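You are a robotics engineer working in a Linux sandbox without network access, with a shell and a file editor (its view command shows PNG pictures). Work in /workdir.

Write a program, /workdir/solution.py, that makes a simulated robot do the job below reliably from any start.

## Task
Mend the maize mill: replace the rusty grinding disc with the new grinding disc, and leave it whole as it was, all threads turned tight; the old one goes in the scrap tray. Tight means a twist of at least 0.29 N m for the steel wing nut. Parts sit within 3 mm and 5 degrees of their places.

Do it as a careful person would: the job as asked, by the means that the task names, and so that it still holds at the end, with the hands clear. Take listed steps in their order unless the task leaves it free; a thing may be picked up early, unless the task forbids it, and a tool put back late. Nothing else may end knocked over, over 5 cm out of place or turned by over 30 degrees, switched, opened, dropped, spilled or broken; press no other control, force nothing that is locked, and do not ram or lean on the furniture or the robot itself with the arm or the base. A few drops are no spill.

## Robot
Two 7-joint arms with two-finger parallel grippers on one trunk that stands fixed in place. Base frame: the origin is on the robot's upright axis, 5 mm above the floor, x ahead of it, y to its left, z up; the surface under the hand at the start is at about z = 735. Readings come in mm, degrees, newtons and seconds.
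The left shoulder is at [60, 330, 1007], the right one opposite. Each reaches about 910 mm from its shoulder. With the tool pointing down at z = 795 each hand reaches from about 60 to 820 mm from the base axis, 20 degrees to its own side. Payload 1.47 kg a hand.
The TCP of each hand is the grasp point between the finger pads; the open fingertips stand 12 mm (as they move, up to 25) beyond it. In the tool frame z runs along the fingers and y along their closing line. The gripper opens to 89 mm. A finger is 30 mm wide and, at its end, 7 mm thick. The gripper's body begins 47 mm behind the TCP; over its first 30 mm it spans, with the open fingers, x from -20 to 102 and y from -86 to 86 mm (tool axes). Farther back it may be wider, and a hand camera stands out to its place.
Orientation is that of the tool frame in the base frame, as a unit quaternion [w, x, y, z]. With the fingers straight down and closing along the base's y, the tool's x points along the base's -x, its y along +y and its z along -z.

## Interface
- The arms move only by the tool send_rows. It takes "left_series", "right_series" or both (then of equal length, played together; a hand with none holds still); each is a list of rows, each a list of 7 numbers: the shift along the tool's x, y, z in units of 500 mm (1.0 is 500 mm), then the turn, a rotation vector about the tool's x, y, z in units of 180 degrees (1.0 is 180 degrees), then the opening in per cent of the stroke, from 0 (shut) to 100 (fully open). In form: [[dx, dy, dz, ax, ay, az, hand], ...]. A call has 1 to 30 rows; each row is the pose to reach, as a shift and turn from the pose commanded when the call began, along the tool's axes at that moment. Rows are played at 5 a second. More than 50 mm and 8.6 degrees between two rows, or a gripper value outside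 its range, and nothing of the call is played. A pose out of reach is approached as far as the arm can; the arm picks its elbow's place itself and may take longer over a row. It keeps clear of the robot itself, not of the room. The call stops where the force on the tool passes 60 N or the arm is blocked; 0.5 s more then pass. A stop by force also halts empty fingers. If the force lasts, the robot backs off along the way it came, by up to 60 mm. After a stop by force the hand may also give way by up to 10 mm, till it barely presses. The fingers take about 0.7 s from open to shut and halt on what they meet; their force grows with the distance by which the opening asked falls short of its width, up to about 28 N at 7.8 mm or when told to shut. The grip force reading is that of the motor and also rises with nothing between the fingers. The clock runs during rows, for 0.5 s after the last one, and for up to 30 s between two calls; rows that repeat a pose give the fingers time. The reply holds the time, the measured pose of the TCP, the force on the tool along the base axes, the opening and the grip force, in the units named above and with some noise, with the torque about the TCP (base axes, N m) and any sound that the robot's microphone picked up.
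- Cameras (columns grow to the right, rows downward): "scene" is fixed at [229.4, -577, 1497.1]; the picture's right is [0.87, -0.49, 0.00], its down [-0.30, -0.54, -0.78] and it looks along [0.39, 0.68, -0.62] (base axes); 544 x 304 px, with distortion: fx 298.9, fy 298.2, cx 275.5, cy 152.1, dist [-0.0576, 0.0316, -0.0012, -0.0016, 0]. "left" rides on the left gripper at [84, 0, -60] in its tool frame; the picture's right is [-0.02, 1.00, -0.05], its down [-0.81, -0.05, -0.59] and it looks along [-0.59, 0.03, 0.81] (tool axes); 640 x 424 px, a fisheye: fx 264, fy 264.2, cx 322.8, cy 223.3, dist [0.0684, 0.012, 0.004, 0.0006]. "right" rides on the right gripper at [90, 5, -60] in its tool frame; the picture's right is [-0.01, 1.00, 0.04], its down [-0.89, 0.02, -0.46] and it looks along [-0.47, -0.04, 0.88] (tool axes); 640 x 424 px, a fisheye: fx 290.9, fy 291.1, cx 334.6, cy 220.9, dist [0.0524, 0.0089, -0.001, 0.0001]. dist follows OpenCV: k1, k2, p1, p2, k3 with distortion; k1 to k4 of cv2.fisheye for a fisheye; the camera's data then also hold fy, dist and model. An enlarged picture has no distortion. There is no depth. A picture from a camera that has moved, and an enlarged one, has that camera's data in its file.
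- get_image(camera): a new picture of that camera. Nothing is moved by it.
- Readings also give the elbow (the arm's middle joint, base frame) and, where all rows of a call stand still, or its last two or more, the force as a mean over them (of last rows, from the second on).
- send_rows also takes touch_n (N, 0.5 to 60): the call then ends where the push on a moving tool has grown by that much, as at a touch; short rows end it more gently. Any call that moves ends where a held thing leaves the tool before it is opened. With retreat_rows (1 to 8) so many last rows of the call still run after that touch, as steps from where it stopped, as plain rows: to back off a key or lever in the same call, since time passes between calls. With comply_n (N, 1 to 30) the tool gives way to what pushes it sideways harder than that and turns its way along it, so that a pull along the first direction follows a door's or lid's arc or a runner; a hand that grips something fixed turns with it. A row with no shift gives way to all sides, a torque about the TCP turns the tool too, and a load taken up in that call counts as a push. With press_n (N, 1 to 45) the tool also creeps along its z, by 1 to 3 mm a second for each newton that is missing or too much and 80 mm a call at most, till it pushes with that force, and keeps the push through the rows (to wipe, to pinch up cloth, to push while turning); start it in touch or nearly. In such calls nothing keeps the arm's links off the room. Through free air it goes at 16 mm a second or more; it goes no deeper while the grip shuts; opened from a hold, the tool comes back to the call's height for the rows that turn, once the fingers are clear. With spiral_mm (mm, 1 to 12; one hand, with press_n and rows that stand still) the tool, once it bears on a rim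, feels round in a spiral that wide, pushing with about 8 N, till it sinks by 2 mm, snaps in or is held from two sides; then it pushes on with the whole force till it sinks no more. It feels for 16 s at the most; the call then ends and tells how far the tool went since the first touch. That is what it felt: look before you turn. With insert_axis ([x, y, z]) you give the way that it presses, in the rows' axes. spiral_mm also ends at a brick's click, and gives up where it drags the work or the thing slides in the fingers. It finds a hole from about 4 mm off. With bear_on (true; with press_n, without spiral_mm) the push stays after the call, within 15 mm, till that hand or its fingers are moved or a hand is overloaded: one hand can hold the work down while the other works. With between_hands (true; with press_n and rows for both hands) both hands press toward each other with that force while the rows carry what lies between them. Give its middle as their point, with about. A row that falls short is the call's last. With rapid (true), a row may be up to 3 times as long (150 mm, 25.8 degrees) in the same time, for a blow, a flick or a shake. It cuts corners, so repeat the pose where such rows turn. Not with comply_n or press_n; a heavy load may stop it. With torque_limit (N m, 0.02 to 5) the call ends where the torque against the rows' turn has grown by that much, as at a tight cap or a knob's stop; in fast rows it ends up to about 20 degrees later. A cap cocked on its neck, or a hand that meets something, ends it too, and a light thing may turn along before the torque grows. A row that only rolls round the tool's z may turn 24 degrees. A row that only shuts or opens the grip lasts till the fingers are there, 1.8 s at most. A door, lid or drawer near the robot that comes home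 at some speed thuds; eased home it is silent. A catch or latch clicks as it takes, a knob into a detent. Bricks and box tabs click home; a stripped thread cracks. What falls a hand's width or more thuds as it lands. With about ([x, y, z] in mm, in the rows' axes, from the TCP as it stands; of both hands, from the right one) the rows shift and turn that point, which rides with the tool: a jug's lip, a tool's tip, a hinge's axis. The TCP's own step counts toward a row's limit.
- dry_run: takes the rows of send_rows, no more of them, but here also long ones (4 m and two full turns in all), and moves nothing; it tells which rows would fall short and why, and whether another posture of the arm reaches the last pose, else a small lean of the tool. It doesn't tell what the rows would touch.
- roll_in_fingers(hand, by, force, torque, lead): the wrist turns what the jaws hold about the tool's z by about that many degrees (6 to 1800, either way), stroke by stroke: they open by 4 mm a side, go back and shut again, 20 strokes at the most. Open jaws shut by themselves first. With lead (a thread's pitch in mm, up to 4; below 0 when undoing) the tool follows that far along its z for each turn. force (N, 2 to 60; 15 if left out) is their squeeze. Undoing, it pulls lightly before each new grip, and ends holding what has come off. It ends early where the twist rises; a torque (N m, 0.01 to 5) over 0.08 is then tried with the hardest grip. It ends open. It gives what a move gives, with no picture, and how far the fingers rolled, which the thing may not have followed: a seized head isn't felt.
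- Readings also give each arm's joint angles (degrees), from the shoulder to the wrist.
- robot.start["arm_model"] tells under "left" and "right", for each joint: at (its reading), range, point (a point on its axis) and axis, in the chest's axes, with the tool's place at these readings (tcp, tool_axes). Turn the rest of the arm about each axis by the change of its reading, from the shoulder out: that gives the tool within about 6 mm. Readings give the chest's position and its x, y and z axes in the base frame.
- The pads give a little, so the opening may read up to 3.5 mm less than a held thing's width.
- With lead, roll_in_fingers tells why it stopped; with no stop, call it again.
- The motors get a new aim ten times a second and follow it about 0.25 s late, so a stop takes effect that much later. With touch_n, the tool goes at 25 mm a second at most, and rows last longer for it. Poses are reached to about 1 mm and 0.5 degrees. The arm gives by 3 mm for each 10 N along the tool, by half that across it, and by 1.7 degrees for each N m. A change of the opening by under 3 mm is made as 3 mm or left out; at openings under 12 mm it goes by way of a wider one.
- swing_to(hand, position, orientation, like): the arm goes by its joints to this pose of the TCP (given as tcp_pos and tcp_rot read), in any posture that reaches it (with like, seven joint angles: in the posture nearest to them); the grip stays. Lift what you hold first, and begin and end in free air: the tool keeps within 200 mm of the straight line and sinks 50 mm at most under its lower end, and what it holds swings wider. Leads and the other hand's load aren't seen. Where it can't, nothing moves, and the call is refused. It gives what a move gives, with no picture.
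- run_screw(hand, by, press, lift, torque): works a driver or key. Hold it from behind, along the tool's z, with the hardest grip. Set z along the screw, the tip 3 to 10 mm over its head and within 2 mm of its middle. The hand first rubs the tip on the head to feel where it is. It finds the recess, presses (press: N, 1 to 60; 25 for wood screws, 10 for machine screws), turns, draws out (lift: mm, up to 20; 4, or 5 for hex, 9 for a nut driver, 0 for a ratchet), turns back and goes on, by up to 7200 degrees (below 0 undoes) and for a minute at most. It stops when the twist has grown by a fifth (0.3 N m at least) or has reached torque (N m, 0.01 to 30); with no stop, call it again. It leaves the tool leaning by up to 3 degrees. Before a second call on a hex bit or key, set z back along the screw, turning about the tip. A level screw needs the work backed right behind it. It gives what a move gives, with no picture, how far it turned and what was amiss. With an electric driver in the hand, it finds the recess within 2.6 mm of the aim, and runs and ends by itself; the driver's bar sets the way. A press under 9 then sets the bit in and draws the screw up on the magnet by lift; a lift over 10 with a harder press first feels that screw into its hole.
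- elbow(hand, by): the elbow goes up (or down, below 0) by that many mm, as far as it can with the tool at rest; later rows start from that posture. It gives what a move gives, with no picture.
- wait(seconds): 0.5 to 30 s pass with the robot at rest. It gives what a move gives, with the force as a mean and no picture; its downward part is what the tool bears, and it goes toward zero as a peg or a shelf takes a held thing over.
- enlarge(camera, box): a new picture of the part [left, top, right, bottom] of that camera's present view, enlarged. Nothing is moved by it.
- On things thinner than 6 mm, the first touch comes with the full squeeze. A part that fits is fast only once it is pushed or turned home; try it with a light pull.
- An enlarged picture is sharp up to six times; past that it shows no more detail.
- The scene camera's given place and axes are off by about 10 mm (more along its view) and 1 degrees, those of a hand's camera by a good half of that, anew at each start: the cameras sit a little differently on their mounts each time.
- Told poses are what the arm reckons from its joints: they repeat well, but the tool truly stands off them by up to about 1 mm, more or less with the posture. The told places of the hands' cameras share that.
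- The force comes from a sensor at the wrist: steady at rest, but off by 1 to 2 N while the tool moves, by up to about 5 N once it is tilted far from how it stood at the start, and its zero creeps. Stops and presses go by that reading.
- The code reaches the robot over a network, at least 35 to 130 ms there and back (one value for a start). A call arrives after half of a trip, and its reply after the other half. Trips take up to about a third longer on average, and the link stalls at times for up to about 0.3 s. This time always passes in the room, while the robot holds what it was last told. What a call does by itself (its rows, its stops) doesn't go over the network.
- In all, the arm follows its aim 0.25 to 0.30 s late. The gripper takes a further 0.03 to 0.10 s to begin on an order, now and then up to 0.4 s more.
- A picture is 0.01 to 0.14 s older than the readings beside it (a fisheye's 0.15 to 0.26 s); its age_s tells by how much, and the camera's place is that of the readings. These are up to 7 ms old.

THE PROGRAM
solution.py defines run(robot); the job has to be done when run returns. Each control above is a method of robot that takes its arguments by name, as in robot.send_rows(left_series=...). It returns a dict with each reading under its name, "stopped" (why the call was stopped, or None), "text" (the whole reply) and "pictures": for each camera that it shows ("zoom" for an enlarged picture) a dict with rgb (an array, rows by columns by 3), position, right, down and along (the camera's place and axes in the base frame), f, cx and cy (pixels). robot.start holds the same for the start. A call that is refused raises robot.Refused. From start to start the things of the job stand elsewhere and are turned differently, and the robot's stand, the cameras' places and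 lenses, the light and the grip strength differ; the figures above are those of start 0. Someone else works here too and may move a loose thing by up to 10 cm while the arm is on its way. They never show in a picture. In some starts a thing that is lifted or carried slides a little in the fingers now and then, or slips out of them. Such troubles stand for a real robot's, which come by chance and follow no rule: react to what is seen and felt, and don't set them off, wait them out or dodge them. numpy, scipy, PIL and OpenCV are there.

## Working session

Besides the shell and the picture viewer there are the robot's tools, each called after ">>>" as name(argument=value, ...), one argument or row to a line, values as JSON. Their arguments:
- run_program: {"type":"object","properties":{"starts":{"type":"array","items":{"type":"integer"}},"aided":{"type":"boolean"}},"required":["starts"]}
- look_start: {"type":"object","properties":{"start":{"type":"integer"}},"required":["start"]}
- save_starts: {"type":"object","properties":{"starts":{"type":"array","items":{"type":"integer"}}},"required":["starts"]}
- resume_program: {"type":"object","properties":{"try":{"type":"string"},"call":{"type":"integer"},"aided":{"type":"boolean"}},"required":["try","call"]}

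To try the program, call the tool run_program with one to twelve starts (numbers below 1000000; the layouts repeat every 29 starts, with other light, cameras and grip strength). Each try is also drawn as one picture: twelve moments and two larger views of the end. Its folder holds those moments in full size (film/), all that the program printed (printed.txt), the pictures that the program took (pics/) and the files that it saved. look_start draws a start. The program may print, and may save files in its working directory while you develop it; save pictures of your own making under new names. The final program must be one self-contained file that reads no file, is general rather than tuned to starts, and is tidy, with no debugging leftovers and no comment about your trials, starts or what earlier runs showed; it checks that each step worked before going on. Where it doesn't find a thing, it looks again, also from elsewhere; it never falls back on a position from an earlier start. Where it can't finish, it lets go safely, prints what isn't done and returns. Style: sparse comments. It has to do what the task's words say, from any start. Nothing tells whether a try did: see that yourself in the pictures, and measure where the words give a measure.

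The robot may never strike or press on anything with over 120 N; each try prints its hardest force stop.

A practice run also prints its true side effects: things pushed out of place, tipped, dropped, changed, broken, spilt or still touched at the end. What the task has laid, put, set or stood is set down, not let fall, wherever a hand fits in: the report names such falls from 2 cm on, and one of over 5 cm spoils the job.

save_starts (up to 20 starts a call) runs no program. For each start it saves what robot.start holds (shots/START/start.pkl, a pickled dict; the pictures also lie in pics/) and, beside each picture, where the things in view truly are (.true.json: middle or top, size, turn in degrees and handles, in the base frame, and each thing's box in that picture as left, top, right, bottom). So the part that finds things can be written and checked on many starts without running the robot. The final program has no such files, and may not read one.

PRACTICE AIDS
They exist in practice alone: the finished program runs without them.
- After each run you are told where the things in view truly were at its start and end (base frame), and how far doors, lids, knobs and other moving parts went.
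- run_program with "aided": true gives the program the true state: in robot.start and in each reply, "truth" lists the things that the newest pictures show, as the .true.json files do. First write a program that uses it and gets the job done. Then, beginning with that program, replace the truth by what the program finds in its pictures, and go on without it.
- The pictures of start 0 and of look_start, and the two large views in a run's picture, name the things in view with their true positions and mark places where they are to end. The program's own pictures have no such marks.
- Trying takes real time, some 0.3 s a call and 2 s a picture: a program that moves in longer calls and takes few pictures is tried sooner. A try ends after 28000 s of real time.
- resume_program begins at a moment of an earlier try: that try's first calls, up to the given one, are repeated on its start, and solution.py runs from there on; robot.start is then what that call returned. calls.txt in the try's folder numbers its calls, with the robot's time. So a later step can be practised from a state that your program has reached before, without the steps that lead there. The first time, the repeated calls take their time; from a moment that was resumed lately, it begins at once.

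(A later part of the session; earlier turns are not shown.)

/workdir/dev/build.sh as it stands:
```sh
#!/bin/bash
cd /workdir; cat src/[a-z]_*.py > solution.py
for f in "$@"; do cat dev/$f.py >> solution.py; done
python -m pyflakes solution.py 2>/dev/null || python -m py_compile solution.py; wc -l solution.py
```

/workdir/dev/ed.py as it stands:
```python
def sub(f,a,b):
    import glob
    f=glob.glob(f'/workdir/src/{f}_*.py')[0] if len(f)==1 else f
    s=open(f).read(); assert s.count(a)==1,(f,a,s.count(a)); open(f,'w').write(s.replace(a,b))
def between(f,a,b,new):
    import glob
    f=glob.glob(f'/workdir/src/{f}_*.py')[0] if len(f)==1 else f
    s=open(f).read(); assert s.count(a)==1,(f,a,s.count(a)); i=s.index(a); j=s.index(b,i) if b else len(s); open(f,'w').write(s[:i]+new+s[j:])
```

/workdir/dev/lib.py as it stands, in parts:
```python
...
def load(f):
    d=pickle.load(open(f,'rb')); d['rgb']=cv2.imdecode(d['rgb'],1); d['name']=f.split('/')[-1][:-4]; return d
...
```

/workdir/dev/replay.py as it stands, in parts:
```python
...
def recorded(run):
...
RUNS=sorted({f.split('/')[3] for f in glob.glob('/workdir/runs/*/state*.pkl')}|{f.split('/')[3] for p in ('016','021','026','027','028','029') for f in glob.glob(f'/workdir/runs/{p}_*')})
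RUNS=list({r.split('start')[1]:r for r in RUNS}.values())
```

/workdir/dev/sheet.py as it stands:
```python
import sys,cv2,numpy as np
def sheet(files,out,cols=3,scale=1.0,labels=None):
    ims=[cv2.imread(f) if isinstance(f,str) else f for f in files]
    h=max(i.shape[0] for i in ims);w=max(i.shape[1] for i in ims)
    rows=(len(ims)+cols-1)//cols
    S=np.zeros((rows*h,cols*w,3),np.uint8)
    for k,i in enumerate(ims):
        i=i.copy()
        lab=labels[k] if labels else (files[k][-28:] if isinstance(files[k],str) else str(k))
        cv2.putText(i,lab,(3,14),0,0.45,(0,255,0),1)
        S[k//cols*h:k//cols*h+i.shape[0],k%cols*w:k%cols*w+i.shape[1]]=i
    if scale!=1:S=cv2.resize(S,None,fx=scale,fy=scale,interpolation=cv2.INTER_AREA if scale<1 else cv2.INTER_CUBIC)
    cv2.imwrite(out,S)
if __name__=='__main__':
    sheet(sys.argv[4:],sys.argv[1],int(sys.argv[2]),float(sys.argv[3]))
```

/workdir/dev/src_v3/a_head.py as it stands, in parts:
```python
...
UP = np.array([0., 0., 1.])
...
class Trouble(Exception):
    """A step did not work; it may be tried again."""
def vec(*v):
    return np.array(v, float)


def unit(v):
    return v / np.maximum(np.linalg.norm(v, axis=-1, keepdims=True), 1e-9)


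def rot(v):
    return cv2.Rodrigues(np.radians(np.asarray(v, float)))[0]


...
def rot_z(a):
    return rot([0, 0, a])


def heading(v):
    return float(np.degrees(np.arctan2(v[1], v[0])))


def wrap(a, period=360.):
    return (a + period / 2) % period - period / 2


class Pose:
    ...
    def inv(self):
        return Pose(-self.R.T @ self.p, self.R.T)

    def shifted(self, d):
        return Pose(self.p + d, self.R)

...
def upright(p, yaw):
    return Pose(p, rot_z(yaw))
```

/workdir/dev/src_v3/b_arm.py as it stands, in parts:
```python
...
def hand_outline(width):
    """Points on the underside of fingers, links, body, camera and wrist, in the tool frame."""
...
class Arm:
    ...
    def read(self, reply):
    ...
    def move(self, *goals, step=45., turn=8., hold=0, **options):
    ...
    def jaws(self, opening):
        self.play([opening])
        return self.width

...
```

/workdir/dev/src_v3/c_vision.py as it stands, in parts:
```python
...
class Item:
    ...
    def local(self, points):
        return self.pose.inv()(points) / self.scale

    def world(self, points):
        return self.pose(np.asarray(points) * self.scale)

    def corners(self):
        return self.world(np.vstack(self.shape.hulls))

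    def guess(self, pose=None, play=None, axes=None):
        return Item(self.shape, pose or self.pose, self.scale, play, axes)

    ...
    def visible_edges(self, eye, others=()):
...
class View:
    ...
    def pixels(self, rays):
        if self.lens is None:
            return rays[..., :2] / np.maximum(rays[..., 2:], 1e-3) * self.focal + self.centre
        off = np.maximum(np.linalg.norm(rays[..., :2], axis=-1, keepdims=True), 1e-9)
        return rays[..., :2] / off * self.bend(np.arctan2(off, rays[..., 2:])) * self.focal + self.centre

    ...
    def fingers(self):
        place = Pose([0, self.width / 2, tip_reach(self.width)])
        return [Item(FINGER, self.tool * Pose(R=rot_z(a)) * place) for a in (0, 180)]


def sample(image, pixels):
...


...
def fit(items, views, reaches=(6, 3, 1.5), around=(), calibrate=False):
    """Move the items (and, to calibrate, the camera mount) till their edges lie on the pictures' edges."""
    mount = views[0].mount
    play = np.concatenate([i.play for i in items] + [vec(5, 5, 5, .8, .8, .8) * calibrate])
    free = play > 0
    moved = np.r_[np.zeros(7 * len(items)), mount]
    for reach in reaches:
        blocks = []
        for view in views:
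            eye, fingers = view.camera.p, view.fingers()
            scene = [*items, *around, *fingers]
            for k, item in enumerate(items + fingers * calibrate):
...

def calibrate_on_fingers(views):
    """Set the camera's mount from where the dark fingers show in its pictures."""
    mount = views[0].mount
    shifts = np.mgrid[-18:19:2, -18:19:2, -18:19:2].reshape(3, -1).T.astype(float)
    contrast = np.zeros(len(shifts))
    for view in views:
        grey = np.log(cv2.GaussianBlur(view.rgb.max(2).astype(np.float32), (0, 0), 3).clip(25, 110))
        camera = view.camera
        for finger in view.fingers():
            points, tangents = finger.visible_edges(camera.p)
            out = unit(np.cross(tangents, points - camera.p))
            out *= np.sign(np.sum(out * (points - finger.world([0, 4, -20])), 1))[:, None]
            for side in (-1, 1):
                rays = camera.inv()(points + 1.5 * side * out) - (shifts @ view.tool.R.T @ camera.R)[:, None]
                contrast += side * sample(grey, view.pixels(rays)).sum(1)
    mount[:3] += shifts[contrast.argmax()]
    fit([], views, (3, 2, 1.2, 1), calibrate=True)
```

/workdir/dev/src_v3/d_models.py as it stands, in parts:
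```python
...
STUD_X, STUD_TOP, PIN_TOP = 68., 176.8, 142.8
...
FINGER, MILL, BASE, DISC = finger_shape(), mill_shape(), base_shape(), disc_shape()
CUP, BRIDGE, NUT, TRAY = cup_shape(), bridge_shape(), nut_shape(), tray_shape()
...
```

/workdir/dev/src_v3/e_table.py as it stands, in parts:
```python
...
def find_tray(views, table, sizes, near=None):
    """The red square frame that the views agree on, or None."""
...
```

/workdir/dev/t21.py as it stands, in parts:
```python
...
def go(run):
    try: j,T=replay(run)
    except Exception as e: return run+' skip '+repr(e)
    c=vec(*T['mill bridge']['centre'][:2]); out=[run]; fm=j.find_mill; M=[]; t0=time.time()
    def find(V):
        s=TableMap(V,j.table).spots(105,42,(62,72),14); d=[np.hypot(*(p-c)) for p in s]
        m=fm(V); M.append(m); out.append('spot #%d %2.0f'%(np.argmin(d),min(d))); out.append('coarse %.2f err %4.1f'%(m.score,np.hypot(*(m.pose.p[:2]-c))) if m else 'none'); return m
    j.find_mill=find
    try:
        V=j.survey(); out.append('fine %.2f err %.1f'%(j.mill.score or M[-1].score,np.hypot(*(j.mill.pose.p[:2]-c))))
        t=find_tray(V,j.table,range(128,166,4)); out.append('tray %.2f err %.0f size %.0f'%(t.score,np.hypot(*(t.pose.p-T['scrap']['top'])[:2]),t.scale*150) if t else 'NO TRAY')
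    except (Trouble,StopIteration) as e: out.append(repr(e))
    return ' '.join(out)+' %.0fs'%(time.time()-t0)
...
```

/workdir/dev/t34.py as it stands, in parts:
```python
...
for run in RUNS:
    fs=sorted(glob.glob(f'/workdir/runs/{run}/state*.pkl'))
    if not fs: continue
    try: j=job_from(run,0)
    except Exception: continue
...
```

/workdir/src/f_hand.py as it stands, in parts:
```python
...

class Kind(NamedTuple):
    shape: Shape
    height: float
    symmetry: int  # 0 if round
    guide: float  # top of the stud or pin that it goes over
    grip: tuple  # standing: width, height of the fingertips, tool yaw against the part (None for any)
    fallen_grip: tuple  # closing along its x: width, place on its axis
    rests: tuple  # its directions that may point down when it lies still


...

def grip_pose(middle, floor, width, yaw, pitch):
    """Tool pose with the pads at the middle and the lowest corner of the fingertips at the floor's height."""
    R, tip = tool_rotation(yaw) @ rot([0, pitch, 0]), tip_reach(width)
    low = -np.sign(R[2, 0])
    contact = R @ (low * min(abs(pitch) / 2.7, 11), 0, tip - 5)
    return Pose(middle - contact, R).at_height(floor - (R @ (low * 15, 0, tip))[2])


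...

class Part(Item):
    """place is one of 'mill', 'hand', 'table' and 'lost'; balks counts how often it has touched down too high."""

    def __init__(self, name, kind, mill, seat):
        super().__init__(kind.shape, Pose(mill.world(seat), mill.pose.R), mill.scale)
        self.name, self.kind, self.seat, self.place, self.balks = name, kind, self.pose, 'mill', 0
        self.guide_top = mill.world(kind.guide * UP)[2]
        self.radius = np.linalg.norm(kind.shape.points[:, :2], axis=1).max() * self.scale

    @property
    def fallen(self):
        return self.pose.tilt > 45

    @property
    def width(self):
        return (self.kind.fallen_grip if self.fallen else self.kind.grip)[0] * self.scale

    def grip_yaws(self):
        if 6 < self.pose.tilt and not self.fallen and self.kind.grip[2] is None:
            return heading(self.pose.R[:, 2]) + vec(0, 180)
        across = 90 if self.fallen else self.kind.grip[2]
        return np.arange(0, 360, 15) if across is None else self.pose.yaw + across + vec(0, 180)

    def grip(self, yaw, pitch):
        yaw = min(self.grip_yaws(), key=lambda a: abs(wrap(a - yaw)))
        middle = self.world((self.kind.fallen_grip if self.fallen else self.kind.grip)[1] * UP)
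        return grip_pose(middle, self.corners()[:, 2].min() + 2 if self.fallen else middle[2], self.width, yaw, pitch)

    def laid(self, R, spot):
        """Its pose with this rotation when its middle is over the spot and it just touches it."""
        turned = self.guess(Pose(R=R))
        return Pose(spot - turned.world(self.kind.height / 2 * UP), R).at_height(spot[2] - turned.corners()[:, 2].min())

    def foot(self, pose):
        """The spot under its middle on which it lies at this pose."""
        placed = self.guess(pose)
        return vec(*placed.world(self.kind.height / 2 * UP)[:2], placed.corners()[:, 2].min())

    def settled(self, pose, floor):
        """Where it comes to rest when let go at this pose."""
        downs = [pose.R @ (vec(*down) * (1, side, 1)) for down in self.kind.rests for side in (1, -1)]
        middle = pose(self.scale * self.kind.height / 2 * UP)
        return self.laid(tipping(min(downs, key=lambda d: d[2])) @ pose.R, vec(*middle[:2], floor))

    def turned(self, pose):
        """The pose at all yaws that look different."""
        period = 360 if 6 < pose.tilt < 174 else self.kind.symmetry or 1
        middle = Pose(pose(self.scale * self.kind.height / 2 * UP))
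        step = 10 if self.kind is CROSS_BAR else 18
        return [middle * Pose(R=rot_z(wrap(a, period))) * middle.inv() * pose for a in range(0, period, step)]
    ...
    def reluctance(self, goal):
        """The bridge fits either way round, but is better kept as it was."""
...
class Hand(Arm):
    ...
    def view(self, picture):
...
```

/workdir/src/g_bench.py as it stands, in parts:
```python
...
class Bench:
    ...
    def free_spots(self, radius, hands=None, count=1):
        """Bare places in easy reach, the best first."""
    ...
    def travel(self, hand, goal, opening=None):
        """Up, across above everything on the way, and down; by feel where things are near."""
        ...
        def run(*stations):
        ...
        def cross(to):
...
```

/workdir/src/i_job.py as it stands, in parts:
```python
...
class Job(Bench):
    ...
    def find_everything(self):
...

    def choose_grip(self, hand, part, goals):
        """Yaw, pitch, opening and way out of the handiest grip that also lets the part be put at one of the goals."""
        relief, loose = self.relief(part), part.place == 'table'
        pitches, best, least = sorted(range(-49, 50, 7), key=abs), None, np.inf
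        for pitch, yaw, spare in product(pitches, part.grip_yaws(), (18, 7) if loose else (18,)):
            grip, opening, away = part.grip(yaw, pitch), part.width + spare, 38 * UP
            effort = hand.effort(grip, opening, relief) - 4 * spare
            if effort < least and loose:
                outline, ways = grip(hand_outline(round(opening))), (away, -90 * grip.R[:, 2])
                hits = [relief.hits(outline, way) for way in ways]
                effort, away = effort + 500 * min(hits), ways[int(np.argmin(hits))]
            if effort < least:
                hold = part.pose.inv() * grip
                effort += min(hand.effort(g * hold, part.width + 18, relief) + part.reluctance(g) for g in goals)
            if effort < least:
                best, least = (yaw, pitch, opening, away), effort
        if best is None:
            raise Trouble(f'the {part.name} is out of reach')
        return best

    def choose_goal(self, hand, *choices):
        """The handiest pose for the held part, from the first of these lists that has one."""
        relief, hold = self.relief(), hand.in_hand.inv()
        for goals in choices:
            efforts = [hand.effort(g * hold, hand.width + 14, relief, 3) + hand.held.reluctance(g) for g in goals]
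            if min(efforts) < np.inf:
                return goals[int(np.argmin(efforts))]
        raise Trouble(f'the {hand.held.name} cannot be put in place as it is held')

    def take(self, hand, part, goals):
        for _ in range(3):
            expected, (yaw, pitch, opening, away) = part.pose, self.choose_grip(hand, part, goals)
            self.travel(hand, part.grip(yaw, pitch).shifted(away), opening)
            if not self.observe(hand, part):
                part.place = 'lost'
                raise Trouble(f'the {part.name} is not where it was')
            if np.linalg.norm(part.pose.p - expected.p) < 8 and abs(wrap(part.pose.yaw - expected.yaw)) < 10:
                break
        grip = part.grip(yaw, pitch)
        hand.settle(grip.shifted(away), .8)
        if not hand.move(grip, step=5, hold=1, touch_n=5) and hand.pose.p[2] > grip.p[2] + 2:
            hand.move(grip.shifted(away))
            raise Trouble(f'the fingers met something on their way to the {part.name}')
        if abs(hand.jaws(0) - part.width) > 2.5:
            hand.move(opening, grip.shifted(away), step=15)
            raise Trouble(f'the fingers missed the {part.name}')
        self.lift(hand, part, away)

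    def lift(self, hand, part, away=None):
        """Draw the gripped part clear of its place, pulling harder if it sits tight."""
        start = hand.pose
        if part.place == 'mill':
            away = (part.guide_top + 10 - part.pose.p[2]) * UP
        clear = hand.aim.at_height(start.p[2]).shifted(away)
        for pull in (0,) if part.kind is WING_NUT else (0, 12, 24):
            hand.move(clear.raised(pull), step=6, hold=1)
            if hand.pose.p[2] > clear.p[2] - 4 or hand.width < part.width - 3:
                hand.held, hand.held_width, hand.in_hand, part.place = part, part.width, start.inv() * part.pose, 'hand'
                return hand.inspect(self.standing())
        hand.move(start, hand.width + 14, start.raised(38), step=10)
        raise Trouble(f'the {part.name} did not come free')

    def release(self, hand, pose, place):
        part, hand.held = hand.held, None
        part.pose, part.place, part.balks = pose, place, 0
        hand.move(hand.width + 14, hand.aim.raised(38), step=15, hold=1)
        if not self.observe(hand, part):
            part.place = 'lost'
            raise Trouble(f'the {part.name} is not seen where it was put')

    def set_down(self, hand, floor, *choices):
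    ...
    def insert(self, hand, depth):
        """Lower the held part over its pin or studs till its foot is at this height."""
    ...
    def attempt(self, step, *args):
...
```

```bash
cd /workdir/dev && cat > t35.py <<'E'
from replay import *
def go(run):
    try: j,P,T=recorded(run)
    except Exception as e: return None
    out=[]
    for h,ks in ((j.right,(0,1,2,3)),(j.left,(5,9,6,7,8))):
        def vw(k):
            h.width=P[k]['width']; return h.view(P[k])
        views=[h.first]+[vw(k) for k in ks]
        t=time.time(); calibrate_on_fingers(views); t=time.time()-t; m=h.mount.copy()
        # the same camera, told much farther off
        rng=np.random.default_rng(int(run.split('start')[1])); want=unit(rng.normal(size=3)*(1,1,2))*30
        d=(h.first.tool.inv()*h.first.told).R@want-m[:3]
        for v in views: v.told=v.told.shifted(-v.tool.R@d)
        h.mount[:]=0; calibrate_on_fingers(views); m2=h.mount.copy(); m2[:3]-=d
        out.append(np.r_[m,m2,t])
    return run,np.array(out)
if __name__=='__main__':
    cv2.setNumThreads(1)
    R=dict(r for r in Pool(2).map(go,[r for r in RUNS if r>'016']) if r)
    pickle.dump(R,open(sys.argv[1],'wb')); A=np.concatenate(list(R.values()))
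    e=np.linalg.norm(A[:,:3]-A[:,6:9],axis=1); print(len(A),'time',A[:,-1].mean(),'far-off error',np.percentile(e,[50,90,97,100]))
E
python t35.py /tmp/cal_old.pkl
cd /workdir && python - <<'E'
import sys; sys.path.insert(0,'dev')
from ed import *
between('c','def calibrate_on_fingers(views):',None,'''def finger_contrast(view, shifts, gap):
    """For each shift of the camera: how much darker it is inside the fingers' outline than outside."""
    grey = np.log(cv2.GaussianBlur(view.rgb.max(2).astype(np.float32), (0, 0), 3).clip(25, 110))
    camera, contrast = view.camera, np.zeros(len(shifts))
    for finger in view.fingers():
        points, tangents = finger.visible_edges(camera.p)
        out = unit(np.cross(tangents, points - camera.p))
        out *= np.sign(np.sum(out * (points - finger.world([0, 4, -20])), 1))[:, None]
        for side in (-1, 1):
            rays = camera.inv()(points + gap * side * out) - (shifts @ view.tool.R.T @ camera.R)[:, None]
            contrast += side * sample(grey, view.pixels(rays)).sum(1)
    return contrast


def calibrate_on_fingers(views):
    """Set the camera's mount from where the dark fingers show in its pictures."""
    for step, n in ((4., 10), (2., 6)):
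        shifts = step * (np.indices((2 * n + 1,) * 3).reshape(3, -1).T - n)
        views[0].mount[:3] += shifts[sum(finger_contrast(view, shifts, .75 * step) for view in views).argmax()]
    fit([], views, (3, 2, 1.2, 1), calibrate=True)
''')
sub('c','vec(5, 5, 5, .8, .8, .8)','vec(8, 8, 10, .6, .6, .6)')
E
cd dev; python t35.py /tmp/cal_new.pkl; python - <<'E'
import pickle,numpy as np
np.set_printoptions(suppress=True,precision=1)
a,b=(pickle.load(open(f'/tmp/cal_{n}.pkl','rb')) for n in ('old','new'))
for r in a:
    d=np.linalg.norm(a[r][:,:3]-b[r][:,:3],axis=1)
    if d.max()>1.5: print(r,a[r][:,:6],b[r][:,:6])
E
```

```text
132 time 0.62900177637736 far-off error [ 9.01 20.15 28.33 38.61]
132 time 1.0101298184105845 far-off error [0.1  0.24 0.46 1.96]
025_start345 [[ 2.   3.4  5.3 -0.4  0.3 -0. ]
 [ 1.5 -0.8  3.9  0.9  0.1  0.2]] [[ 2.1  3.4  5.5 -0.4  0.2 -0. ]
 [ 2.6 -3.3  3.  -0.3  0.4 -0.1]]
026_start378 [[-6.   6.4  8.9 -0.1 -0.4  1. ]
 [12.9 -8.  13.9  0.7  0.2  0.2]] [[-6.1  6.3  8.8 -0.2 -0.4  0.9]
 [-5.1  2.3 26.4  0.1  0.3  0.3]]
026_start381 [[  2.1   0.5   2.4   0.1  -0.5   0.1]
 [-12.2  -0.9   9.9  -0.5   0.8   0.4]] [[  2.    0.5   2.3   0.1  -0.4   0.1]
 [-13.7  -1.1  10.2   0.    0.6  -0.4]]
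```

```bash
cd /workdir/dev && python - <<'E'
s=open('t21.py').read()
s=s.replace("        t=find_tray(","        fs=sorted(glob.glob(f'/workdir/runs/{run}/state*.pkl'))\n        if fs: st=pickle.load(open(fs[0],'rb')); out.append('dmount %.1f %.1f dmill %.1f'%(np.linalg.norm((st['mounts'][0]-j.left.mount)[:3]),np.linalg.norm((st['mounts'][1]-j.right.mount)[:3]),np.linalg.norm(st['mill'][0]-j.mill.pose.p)))\n        t=find_tray(")
open('t21.py','w').write(s)
E
python t21.py '^02[56]'
```

```text
multiprocessing.pool.RemoteTraceback: 
"""
Traceback (most recent call last):
  File "/workdir/dev/t21.py", line 5, in go
    c=vec(*T['mill bridge']['centre'][:2]); out=[run]; fm=j.find_mill; M=[]; t0=time.time()
           ~^^^^^^^^^^^^^^^
KeyError: 'mill bridge'
"""

The above exception was the direct cause of the following exception:

Traceback (most recent call last):
  File "/workdir/dev/t21.py", line 19, in <module>
    for s in Pool(2).imap(go,[r for r in RUNS if len(sys.argv)<2 or re.search(sys.argv[1],r)]): print(s,flush=True)
             ~~~~~~~~~~~~^^^^^^^^^^^^^^^^^^^^^^^^^^^^^^^^^^^^^^^^^^^^^^^^^^^^^^^^^^^^^^^^^^^^^
KeyError: 'mill bridge'
```

```bash
cd /workdir && ls runs/026_start396/pics | grep png | tail -24 | tr '\n' ' '; echo; tail -75 runs/026_start396/calls.txt | tr '\n' ';'; cd dev; python sheet.py s.jpg 4 0.6 $(ls ../runs/026_start396/pics/*.png | tail -16)
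```

```text
382_zoom.png 385_zoom.png 387_zoom.png 388_left.png 394_zoom.png 397_zoom.png 441_zoom.png 460_zoom.png 463_zoom.png 466_left.png 467_zoom.png 471_left.png 472_zoom.png 475_left.png 476_zoom.png 479_zoom.png 482_zoom.png 485_zoom.png 491_zoom.png 497_zoom.png 502_zoom.png 507_zoom.png 513_zoom.png 518_zoom.png 
399 765.8 s send_rows;400 767.1 s send_rows;401 768.4 s send_rows;402 769.7 s send_rows;403 771.0 s send_rows;404 772.2 s send_rows;405 773.5 s send_rows;406 774.9 s send_rows;407 776.2 s send_rows;408 778.1 s send_rows;409 780.4 s send_rows;410 782.3 s send_rows;411 782.5 s enlarge;412 785.5 s send_rows;413 786.8 s send_rows;414 787.0 s enlarge;415 794.9 s send_rows;416 796.2 s send_rows;417 796.3 s get_image;418 796.5 s enlarge;419 801.2 s send_rows;420 802.5 s send_rows;421 802.6 s get_image;422 802.8 s enlarge;423 807.3 s send_rows;424 808.6 s send_rows;425 808.8 s get_image;426 808.9 s enlarge;427 815.7 s send_rows;428 817.8 s send_rows;429 817.9 s enlarge;430 821.8 s send_rows;431 823.5 s send_rows;432 823.6 s enlarge;433 829.1 s send_rows;434 830.3 s send_rows;435 830.5 s enlarge;436 832.1 s send_rows;437 836.6 s send_rows;438 837.8 s send_rows;439 839.3 s send_rows;440 840.6 s send_rows;441 840.8 s enlarge;442 845.8 s send_rows;443 847.1 s send_rows;444 848.6 s send_rows;445 849.9 s send_rows;446 850.0 s enlarge;447 855.2 s send_rows;448 856.5 s send_rows;449 858.0 s send_rows;450 859.3 s send_rows;451 859.4 s enlarge;452 864.5 s send_rows;453 865.7 s send_rows;454 867.2 s send_rows;455 868.5 s send_rows;456 868.7 s enlarge;457 870.2 s send_rows;458 875.0 s send_rows;459 876.1 s send_rows;460 877.6 s send_rows;461 878.9 s send_rows;462 879.1 s enlarge;463 884.0 s send_rows;464 885.3 s send_rows;465 886.8 s send_rows;466 888.0 s send_rows;467 888.2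 s enlarge;468 893.2 s send_rows;469 894.4 s send_rows;470 900.2 s send_rows;471 901.3 s send_rows;472 902.6 s send_rows;473 903.6 s send_rows;
```

View /workdir/dev/s.jpg

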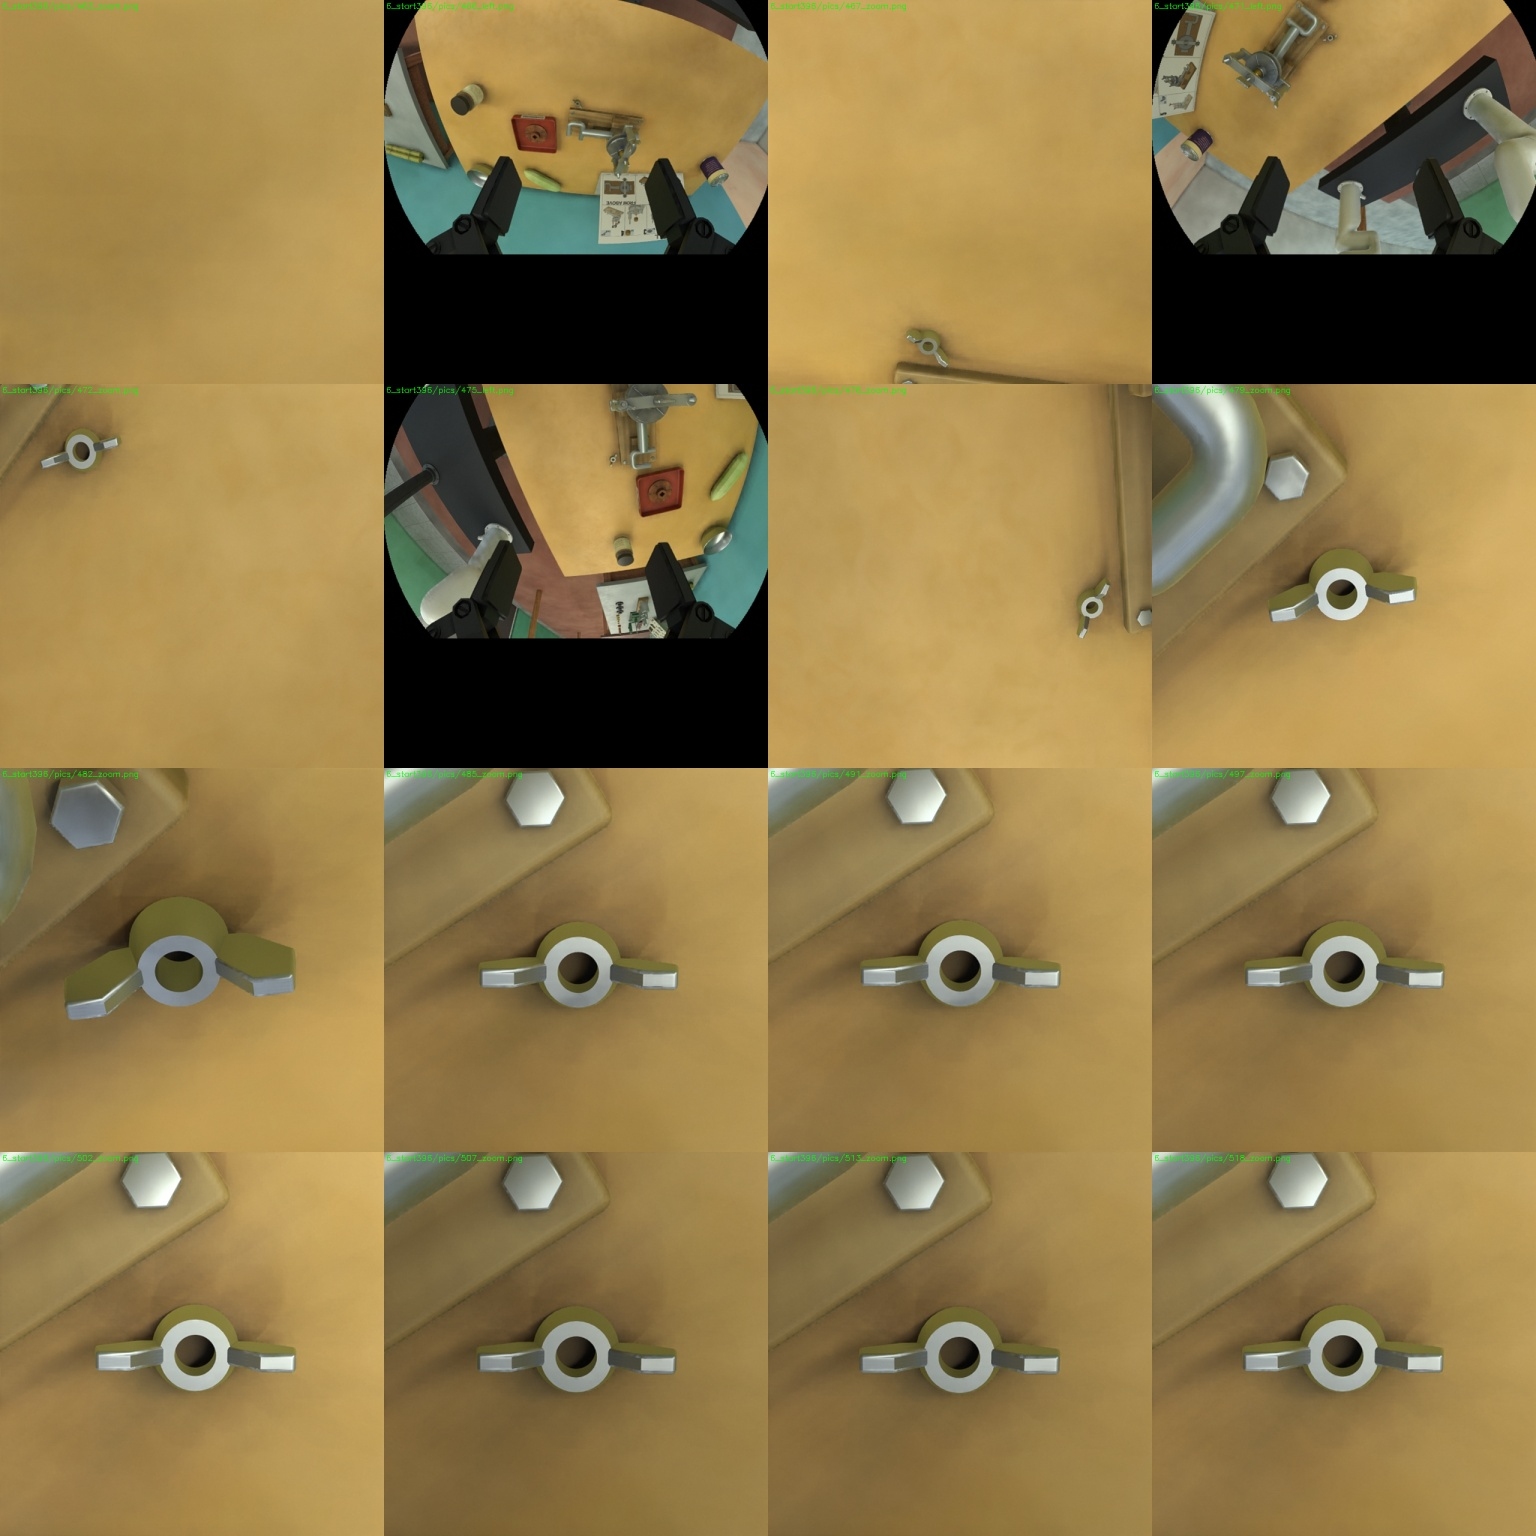

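```bash
cd /workdir && grep -h "twist " runs/025_*/log.txt | awk '{print $NF}' | sort -n | uniq -c | awk '$2<10' | tr '\n' ';'; echo; grep -h -B1 "TROUBLE.*slipped" runs/02[45]_*/log.txt | grep " w " | sed 's/.* w \([0-9.]*\) .*\]\(.*\)/\1 \2/' | cut -c1-150 | head -30; grep -n "kind.grip\|fallen_grip\|\.width" src/[f-i]*.py | grep -v "hand.width\|self.width" | cut -c1-170
```

```text
      1 3.7;     23 3.8;     22 3.9;     57 4.0;     26 4.1;     27 4.3;     80 4.4;     20 4.5;     12 4.8;
0.0   / heard: thud / stopped in row 9 (left hand): the held thing left the tool; the commanded pose is now the measured one
0.0   / stopped in row 4 (left hand): the held thing left the tool; the commanded pose is now the measured one
16.0   / stopped in row 7 (left hand): the held thing left the tool; the commanded pose is now the measured one
0.0   / stopped in row 7 (left hand): the held thing left the tool; the commanded pose is now the measured one
0.0   / heard: thud / stopped in row 26 (left hand): the held thing left the tool; the commanded pose is now the measured one
29.2   / stopped in row 7 (left hand): the held thing left the tool; the commanded pose is now the measured one
0.0   / heard: thud / stopped in row 6 (left hand): the held thing left the tool; the commanded pose is now the measured one
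0.0   / stopped in row 5 (right hand): the held thing left the tool; the commanded pose is now the measured one
0.0   / heard: thud / stopped in row 5 (right hand): the held thing left the tool; the commanded pose is now the measured one
0.0   / stopped in row 5 (left hand): the held thing left the tool; the commanded pose is now the measured one
src/f_hand.py:11:    fallen_grip: tuple  # closing along its x: width, place on its axis
src/f_hand.py:50:        return (self.kind.fallen_grip if self.fallen else self.kind.grip)[0] * self.scale
src/f_hand.py:53:        if 6 < self.pose.tilt and not self.fallen and self.kind.grip[2] is None:
src/f_hand.py:55:        across = 90 if self.fallen else self.kind.grip[2]
src/f_hand.py:60:        middle = self.world((self.kind.fallen_grip if self.fallen else self.kind.grip)[1] * UP)
src/h_nuts.py:41:        return hand.move(self.nut.width + 14, *level, start, turn=22.5 if level and upright_now else 8, hold=1)
src/i_job.py:41:            grip, opening, away = part.grip(yaw, pitch), part.width + spare, 38 * UP
src/i_job.py:49:                effort += min(hand.effort(g * hold, part.width + 18, relief) + part.reluctance(g) for g in goals)
src/i_job.py:79:        if abs(hand.jaws(0) - part.width) > 2.5:
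src/i_job.py:93:                hand.held, hand.held_width, hand.in_hand, part.place = part, part.width, start.inv() * part.pose, 'hand'
src/i_job.py:142:        if not part.kind.fallen_grip:
src/i_job.py:147:            return sum(hand.effort(grip_pose(place.p, self.table + 2, part.width, place.yaw + 180, pitch),
src/i_job.py:148:                                   part.width + 18, relief) for pitch in (-28, 0, 50))
src/i_job.py:255:        self.travel(hand, hand.over(nut.pose.p + 70 * UP, turn), nut.width + 14)
src/i_job.py:268:        hand.move(nut.width + 14, hand.aim.raised(30), step=15)
```

```bash
cd /workdir && cat dev/drop.py dev/topple.py
```

```text
# ---- development: let each part fall over the board when it is first parked
_park = Job.park
def park(self, hand):
    part = hand.held
    if getattr(part, 'tipped', False): return _park(self, hand)
    part.tipped = True
    k = int(self.mill.scale * 1e4) % 3
    at = {'near': [(-50, -55), (-62, 48), (-66, -45)], 'far': [(-58, 52), (-48, -56), (-70, 45)], 'bridge': [None] * 3,
          'brass': [(-50, -49), (-68, -36), (-47, -52)], 'rusty': [(-85, -70), (-90, 70), (-80, -90)]}[part.name.split()[0]][k]
    if at is None: return _park(self, hand)
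    log('DROP', part.name, at)
    g = hand.aim.shifted(self.mill.world([*at, 185]) - (hand.aim * hand.in_hand).p)
    self.travel(hand, g)
    hand.jaws(hand.width + 30); hand.move(hand.aim.shifted(unit(vec(*at, 0)) * 30), hold=2)
    hand.held = None; part.pose, part.place = hand.pose * hand.in_hand, 'lost'
    raise Trouble('dropped on purpose')
Job.park = park
def mend(self):
    self.find_everything(); self.attempt(lambda: 0)
    for part in (*self.nuts, self.bridge, self.cup, self.old):
        for _ in range(3):
            try:
                self.remove(part)
                if np.hypot(*self.mill.local(part.pose.p)[:2]) < 130: self.take(self.left, part, self.parking(part)[0]); self.park(self.left)
                break
            except Trouble as e: print(e)
        self.attempt(lambda: 0)
        print(part.name, part.place, round(part.pose.tilt), np.round(part.pose.p))
    return []
Job.mend = mend


# ---- development: tip each part over when it is first parked
_park = Job.park
def park(self, hand):
    part = hand.held
    if getattr(part, 'tipped', False) or part.kind is WING_NUT: return _park(self, hand)
    part.tipped = True
    relief = self.relief()
    def G(spot, a):
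        g = hand.over(spot, a + (0 if part.kind is not CROSS_BAR else -90 * np.sign(a))); g = Pose(g.p, rot(rot_z(a) @ hand.outward(spot) * (72 if part.kind is CROSS_BAR else 62)) @ g.R)
        return g.raised(self.table + 12 - hand.body(g, hand.width + 30)[:, 2].min())
    g = min((G(s, a) for s in self.free_spots(part.radius + 10, count=14) for a in (-115, 115)), key=lambda g: hand.effort(g, hand.width, relief))
    low = min(hand.body(g, hand.width + 20)[:, 2].min(), 1e9)
    g = g.raised(self.table + 12 - low)
    self.travel(hand, g)
    hand.jaws(hand.width + 30); hand.move(hand.aim.shifted(-30 * hand.aim.R[:, 2]), hold=2)
    hand.held = None; part.pose, part.place = hand.pose * hand.in_hand, 'lost'
    raise Trouble('tipped on purpose')
Job.park = park
def mend(self):
    self.find_everything(); self.attempt(lambda: 0)
    for part in (*self.nuts, self.bridge, self.cup):
        try: self.attempt(self.remove, part)
        except Trouble as e: return [str(e)]
        print(part.name, part.place, round(part.pose.tilt))
    return []
Job.mend = mend
```

```bash
cd /workdir && python - <<'E'
import sys; sys.path.insert(0,'dev')
from ed import *
between('f','class Kind(NamedTuple):','def grip_pose','''class Hold(NamedTuple):
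    width: float
    level: float  # along the part's axis: of the fingertips where it stands, of the pads where it has fallen
    across: float = None  # the tool's yaw against the part, if it matters


class Kind(NamedTuple):
    shape: Shape
    height: float
    symmetry: int  # 0 if round
    guide: float  # top of the stud or pin that it goes over
    rests: tuple  # its directions that may point down when it lies still
    holds: tuple  # the usual one first
    fallen_holds: tuple = ()


WING_NUT = Kind(NUT, 19.6, 180, STUD_TOP, ((0, 0, -1), (0, .985, .175), (0, 0, 1)),
                (Hold(41.6, 7, 90), Hold(3.7, 12.5, 0)), (Hold(41.6, 13, 90), Hold(19, 9.8, 0)))
CROSS_BAR = Kind(BRIDGE, 56.3, 180, STUD_TOP, ((0, 0, -1), (0, 1, 0)), (Hold(5.7, 42, 0),), (Hold(31.2, 49, 90),))
THRUST_CUP = Kind(CUP, 18.4, 0, PIN_TOP, ((0, 0, -1), (0, 1, 0), (0, 0, 1)),
                  (Hold(23.9, 4.2),), (Hold(23.9, 9, 90), Hold(18.4, 9, 0)))
GRINDING_DISC = Kind(DISC, 22, 90, PIN_TOP, ((0, 0, -1), (0, .28, -.96), (0, 0, 1)), (Hold(34, 11.5),))


''')
between('f','class Part(Item):','    def laid(self','''class Part(Item):
    """place is one of 'mill', 'hand', 'table' and 'lost'.

    Since it was last let go, balks counts how often it touched down too high, and barred lists the grips
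    on the way to which the fingers met something.
    """

    def __init__(self, name, kind, mill, seat):
        super().__init__(kind.shape, Pose(mill.world(seat), mill.pose.R), mill.scale)
        self.name, self.kind, self.seat, self.place = name, kind, self.pose, 'mill'
        self.balks, self.barred = 0, []
        self.guide_top = mill.world(kind.guide * UP)[2]
        self.radius = np.linalg.norm(kind.shape.points[:, :2], axis=1).max() * self.scale

    @property
    def fallen(self):
        return self.pose.tilt > 45

    @property
    def holds(self):
        holds = self.kind.fallen_holds if self.fallen else self.kind.holds
        if self.kind is THRUST_CUP and self.pose.tilt > 135:
            holds = self.kind.holds
        return [hold._replace(width=hold.width * self.scale) for hold in holds]

    @property
    def width(self):
        return self.holds[0].width

    def grip_yaws(self, hold):
        if hold.across is not None:
            return self.pose.yaw + hold.across + vec(0, 180)
        return heading(self.pose.R[:, 2]) + vec(0, 180) if 6 < self.pose.tilt < 45 else np.arange(0, 360, 15)

    def grip(self, hold, yaw, pitch):
        yaw, middle = min(self.grip_yaws(hold), key=lambda a: abs(wrap(a - yaw))), self.world(hold.level * UP)
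        return grip_pose(middle, self.corners()[:, 2].min() + 2 if self.fallen else middle[2], hold.width, yaw, pitch)

    def setbacks(self, grip):
        return sum(np.abs(np.diag(grip.R.T @ other.R)).min() > .95 for other in self.barred)

''')
between('i','    def choose_grip(self','    def choose_goal','''    def choose_grip(self, hand, part, goals):
        """The handiest grip that also lets the part be put at one of the goals, with its opening and way out."""
        relief, loose = self.relief(part), part.place == 'table'
        holds = [(hold, yaw) for hold in part.holds[:None if loose else 1] for yaw in part.grip_yaws(hold)]
        pitches, best, least = sorted(range(-49, 50, 7), key=abs), None, np.inf
        for pitch, (hold, yaw), spare in product(pitches, holds, (18, 7) if loose else (18,)):
            grip, opening, away = part.grip(hold, yaw, pitch), hold.width + spare, 38 * UP
            effort = hand.effort(grip, opening, relief) - 4 * spare
            effort += 200 * (hold != part.holds[0]) + 300 * part.setbacks(grip) * loose
            if effort < least and loose:
                outline, ways = grip(hand_outline(round(opening))), (away, -90 * grip.R[:, 2])
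                hits = [relief.hits(outline, way) for way in ways]
                effort, away = effort + 500 * min(hits), ways[int(np.argmin(hits))]
            if effort < least:
                tool = part.pose.inv() * grip
                effort += min(hand.effort(g * tool, hold.width + 18, relief) + part.reluctance(g) for g in goals)
            if effort < least:
                best, least = (hold, yaw, pitch, opening, away), effort
        if best is None:
            raise Trouble(f'the {part.name} is out of reach')
        return best

''')
sub('i','''        relief, hold = self.relief(), hand.in_hand.inv()''','''        relief, tool = self.relief(), hand.in_hand.inv()''')
sub('i','hand.effort(g * hold, hand.width + 14','hand.effort(g * tool, hand.width + 14')
sub('i','expected, (yaw, pitch, opening, away) =','expected, (hold, yaw, pitch, opening, away) =')
sub('i','self.travel(hand, part.grip(yaw, pitch).shifted(away), opening)','self.travel(hand, part.grip(hold, yaw, pitch).shifted(away), opening)')
sub('i','        grip = part.grip(yaw, pitch)\n','        grip = part.grip(hold, yaw, pitch)\n')
sub('i','''            hand.move(grip.shifted(away))
''','''            part.barred.append(grip)
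            hand.move(grip.shifted(away))
''')
sub('i','if abs(hand.jaws(0) - part.width) > 2.5:','if abs(hand.jaws(0) - hold.width) > 2.5:')
sub('i','''        start = hand.pose
        if part.place''','''        start, width = hand.pose, hand.width
        if part.place''')
sub('i','hand.width < part.width - 3:','hand.width < width - 3:')
sub('i','part, part.width, start.inv()','part, width, start.inv()')
sub('i','part.pose, part.place, part.balks = pose, place, 0','part.pose, part.place, part.balks, part.barred = pose, place, 0, []')
sub('i','if not part.kind.fallen_grip:','if not part.holds:')
E
cat > dev/nook.py <<'E'


# ---- development: put small parts against the board, then go on
def against(self, part, y, R, alt):
    hand = self.left
    holds = Part.holds
    if alt: Part.holds = property(lambda p: holds.fget(p)[1:])
    try:
        spot = self.base.world([-80, y, 0]); spot[2] = self.table
        goals = []
        for a in (0, 180):
            g = part.laid(self.mill.pose.R @ rot_z(a) @ R, spot + 5 * UP)
            gap = -56 - self.base.local(part.guess(g).corners())[:, 0].max()
            goals.append(g.shifted(self.mill.pose.R[:, 0] * (gap - 1.5)))
        self.take(hand, part, goals)
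    finally: Part.holds = holds
    self.set_down(hand, self.table, goals)
def lay(self, part):
    hand = self.left; spot = self.free_spots(30)[0]
    goals = [part.laid(rot_z(a) @ rot([80, 0, 0]), spot + 9 * UP) for a in range(0, 360, 30)]
    part.pose = upright(part.pose.p, round(part.pose.yaw / 15) * 15) if part.kind is THRUST_CUP else part.pose
    self.take(hand, part, goals); self.set_down(hand, self.table, goals)
def mend(self):
    self.find_everything(); self.attempt(lambda: 0)
    a, b = self.nuts[::1 if int(self.mill.scale * 1e4) % 2 else -1]
    for n in self.nuts: self.attempt(self.remove, n)
    against(self, a, -130, rot_z(20), True)
    self.attempt(self.screw_on, a)
    lay(self, b); print('laid', b.pose.tilt)
    against(self, b, -130, rot_z(-b.pose.yaw + 10) @ b.pose.R, True)
    self.attempt(self.make_ready, self.left, b); print('ready', b.pose.tilt)
    for p in (self.bridge,)[:0]: self.attempt(self.remove, p)
    return []
Job.mend = mend
E
dev/build.sh log nook; awk 'length>120' src/*.py
```

```text
1957 solution.py
```

>>> run_program(
  starts=[378,396],
  aided=true,
)

```text
start 378: the program ran to its end; ended at 155 s after 73 calls; force stops 0; side effects: cm nut0 was turned back after it was tightened; picture: runs/028_start378/film.png
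truly, at the start (base frame, mm): new grinding disc middle [534.0, 101.0, 758.0], turned -101.0 degrees; brass thrust cup middle [649.0, 14.0, 890.0], turned -88.0 degrees; mill bridge middle [649.0, 14.0, 916.0], turned -88.0 degrees; steel wing nut middle [581.0, 12.0, 922.0], turned 70.0 degrees; steel wing nut middle [717.0, 16.0, 920.0], turned -88.0 degrees; rusty grinding disc middle [649.0, 14.0, 870.0], turned -88.0 degrees; scrap top [529.0, -307.0, 752.0], turned -74.0 degrees
truly, at the end (base frame, mm): new grinding disc middle [534.0, 101.0, 758.0], turned -101.0 degrees; brass thrust cup middle [649.0, 14.0, 890.0], turned -88.0 degrees; mill bridge middle [649.0, 14.0, 916.0], turned -88.0 degrees; steel wing nut middle [581.0, 12.0, 922.0], turned 129.0 degrees; steel wing nut middle [717.0, 16.0, 920.0], turned -88.0 degrees; rusty grinding disc middle [649.0, 14.0, 870.0], turned -88.0 degrees; scrap top [529.0, -307.0, 752.0], turned -74.0 degrees; tin of peaches middle [779.0, -243.0, 806.0], turned 101.0 degrees; scrap tray middle [529.0, -307.0, 762.0], turned -74.0 degrees; leaflet middle [915.0, 229.0, 888.0], turned -87.0 degrees
way * at, way * (90 - at))
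  File "solution.py", line 1387, in __init__
    self.width, tips = nut.scale * (vec(3.7, 14.4) if flats else vec(*nut.kind.grip[:2]))
                                                                      ^^^^^^^^^^^^^
AttributeError: 'Kind' object has no attribute 'grip'

start 396: the program ran to its end; ended at 128 s after 70 calls; force stops 0; side effects: cm nut0 was turned back after it was tightened; picture: runs/028_start396/film.png
truly, at the start (base frame, mm): new grinding disc middle [639.0, 356.0, 747.0], turned 21.0 degrees; brass thrust cup middle [627.0, 44.0, 874.0], turned -89.0 degrees; mill bridge middle [627.0, 44.0, 899.0], turned -89.0 degrees; steel wing nut middle [561.0, 43.0, 905.0], turned 116.0 degrees; steel wing nut middle [692.0, 45.0, 905.0], turned 147.0 degrees; rusty grinding disc middle [627.0, 44.0, 855.0], turned -89.0 degrees; scrap top [704.0, -237.0, 740.0], turned -85.0 degrees
truly, at the end (base frame, mm): new grinding disc middle [639.0, 356.0, 747.0], turned 21.0 degrees; brass thrust cup middle [627.0, 44.0, 874.0], turned -89.0 degrees; mill bridge middle [627.0, 44.0, 899.0], turned -89.0 degrees; steel wing nut middle [561.0, 43.0, 905.0], turned 176.0 degrees; steel wing nut middle [692.0, 45.0, 905.0], turned 147.0 degrees; rusty grinding disc middle [627.0, 44.0, 855.0], turned -89.0 degrees; scrap top [704.0, -237.0, 740.0], turned -85.0 degrees; scrap tray middle [704.0, -237.0, 750.0], turned -85.0 degrees; jar of honey middle [564.0, -452.0, 789.0], turned -18.0 degrees
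way * at, way * (90 - at))
  File "solution.py", line 1387, in __init__
    self.width, tips = nut.scale * (vec(3.7, 14.4) if flats else vec(*nut.kind.grip[:2]))
                                                                      ^^^^^^^^^^^^^
AttributeError: 'Kind' object has no attribute 'grip'
```

```bash
cd /workdir && sed -i 's/vec(\*nut.kind.grip\[:2\])/vec(*nut.kind.holds[0][:2])/' src/h_nuts.py && grep -n "kind\.grip\|fallen_grip" src/*.py; dev/build.sh log nook
```

```text
1957 solution.py
```

>>> run_program(
  starts=[378,396],
  aided=true,
)

```text
start 378: the program ran to its end; ended at 835 s after 364 calls; force stops 0; side effects: none; picture: runs/029_start378/film.png
truly, at the start (base frame, mm): new grinding disc middle [534.0, 101.0, 758.0], turned -101.0 degrees; brass thrust cup middle [649.0, 14.0, 890.0], turned -88.0 degrees; mill bridge middle [649.0, 14.0, 916.0], turned -88.0 degrees; steel wing nut middle [581.0, 12.0, 922.0], turned 70.0 degrees; steel wing nut middle [717.0, 16.0, 920.0], turned -88.0 degrees; rusty grinding disc middle [649.0, 14.0, 870.0], turned -88.0 degrees; scrap top [529.0, -307.0, 752.0], turned -74.0 degrees
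truly, at the end (base frame, mm): new grinding disc middle [534.0, 101.0, 758.0], turned -101.0 degrees; brass thrust cup middle [649.0, 14.0, 890.0], turned -88.0 degrees; mill bridge middle [649.0, 14.0, 916.0], turned -88.0 degrees; steel wing nut middle [632.0, 232.0, 757.0], turned -90.0 degrees; steel wing nut middle [717.0, 16.0, 920.0], turned -136.0 degrees; rusty grinding disc middle [649.0, 14.0, 870.0], turned -88.0 degrees; scrap top [529.0, -307.0, 752.0], turned -74.0 degrees; leaflet middle [915.0, 229.0, 888.0], turned -87.0 degrees; scrap tray middle [529.0, -307.0, 762.0], turned -74.0 degrees
The far wing nut is tight at 0.50 N m.
          ~~~~~~~~~~~~~~~~^^^^^^^^^^^^^^^^^^^
  File "solution.py", line 1865, in g
    try: r = f(self, *a, **k)
             ~^^^^^^^^^^^^^^^
  File "solution.py", line 1500, in choose_grip
    raise Trouble(f'the {part.name} is out of reach')
<run_path>.Trouble: the near wing nut is out of reach

start 396: the program ran to its end; ended at 687 s after 327 calls; force stops 0; side effects: none; picture: runs/029_start396/film.png
truly, at the start (base frame, mm): new grinding disc middle [639.0, 356.0, 747.0], turned 21.0 degrees; brass thrust cup middle [627.0, 44.0, 874.0], turned -89.0 degrees; mill bridge middle [627.0, 44.0, 899.0], turned -89.0 degrees; steel wing nut middle [561.0, 43.0, 905.0], turned 116.0 degrees; steel wing nut middle [692.0, 45.0, 905.0], turned 147.0 degrees; rusty grinding disc middle [627.0, 44.0, 855.0], turned -89.0 degrees; scrap top [704.0, -237.0, 740.0], turned -85.0 degrees
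truly, at the end (base frame, mm): new grinding disc middle [639.0, 356.0, 747.0], turned 21.0 degrees; brass thrust cup middle [627.0, 44.0, 874.0], turned -89.0 degrees; mill bridge middle [627.0, 44.0, 899.0], turned -89.0 degrees; steel wing nut middle [472.0, 180.0, 746.0], turned 60.0 degrees; steel wing nut middle [692.0, 45.0, 903.0], turned -117.0 degrees; rusty grinding disc middle [627.0, 44.0, 855.0], turned -89.0 degrees; scrap top [704.0, -237.0, 740.0], turned -85.0 degrees; press pillar middle [906.0, -82.0, 782.0], turned -101.0 degrees; scrap tray middle [704.0, -237.0, 750.0], turned -85.0 degrees; leaflet middle [965.0, 272.0, 873.0], turned -86.0 degrees; corn cob in its husk middle [976.0, -208.0, 762.0], turned 146.0 degrees
The far wing nut is tight at 0.48 N m.
          ~~~~~~~~~~~~~~~~^^^^^^^^^^^^^^^^^^^
  File "solution.py", line 1865, in g
    try: r = f(self, *a, **k)
             ~^^^^^^^^^^^^^^^
  File "solution.py", line 1500, in choose_grip
    raise Trouble(f'the {part.name} is out of reach')
<run_path>.Trouble: the near wing nut is out of reach
```

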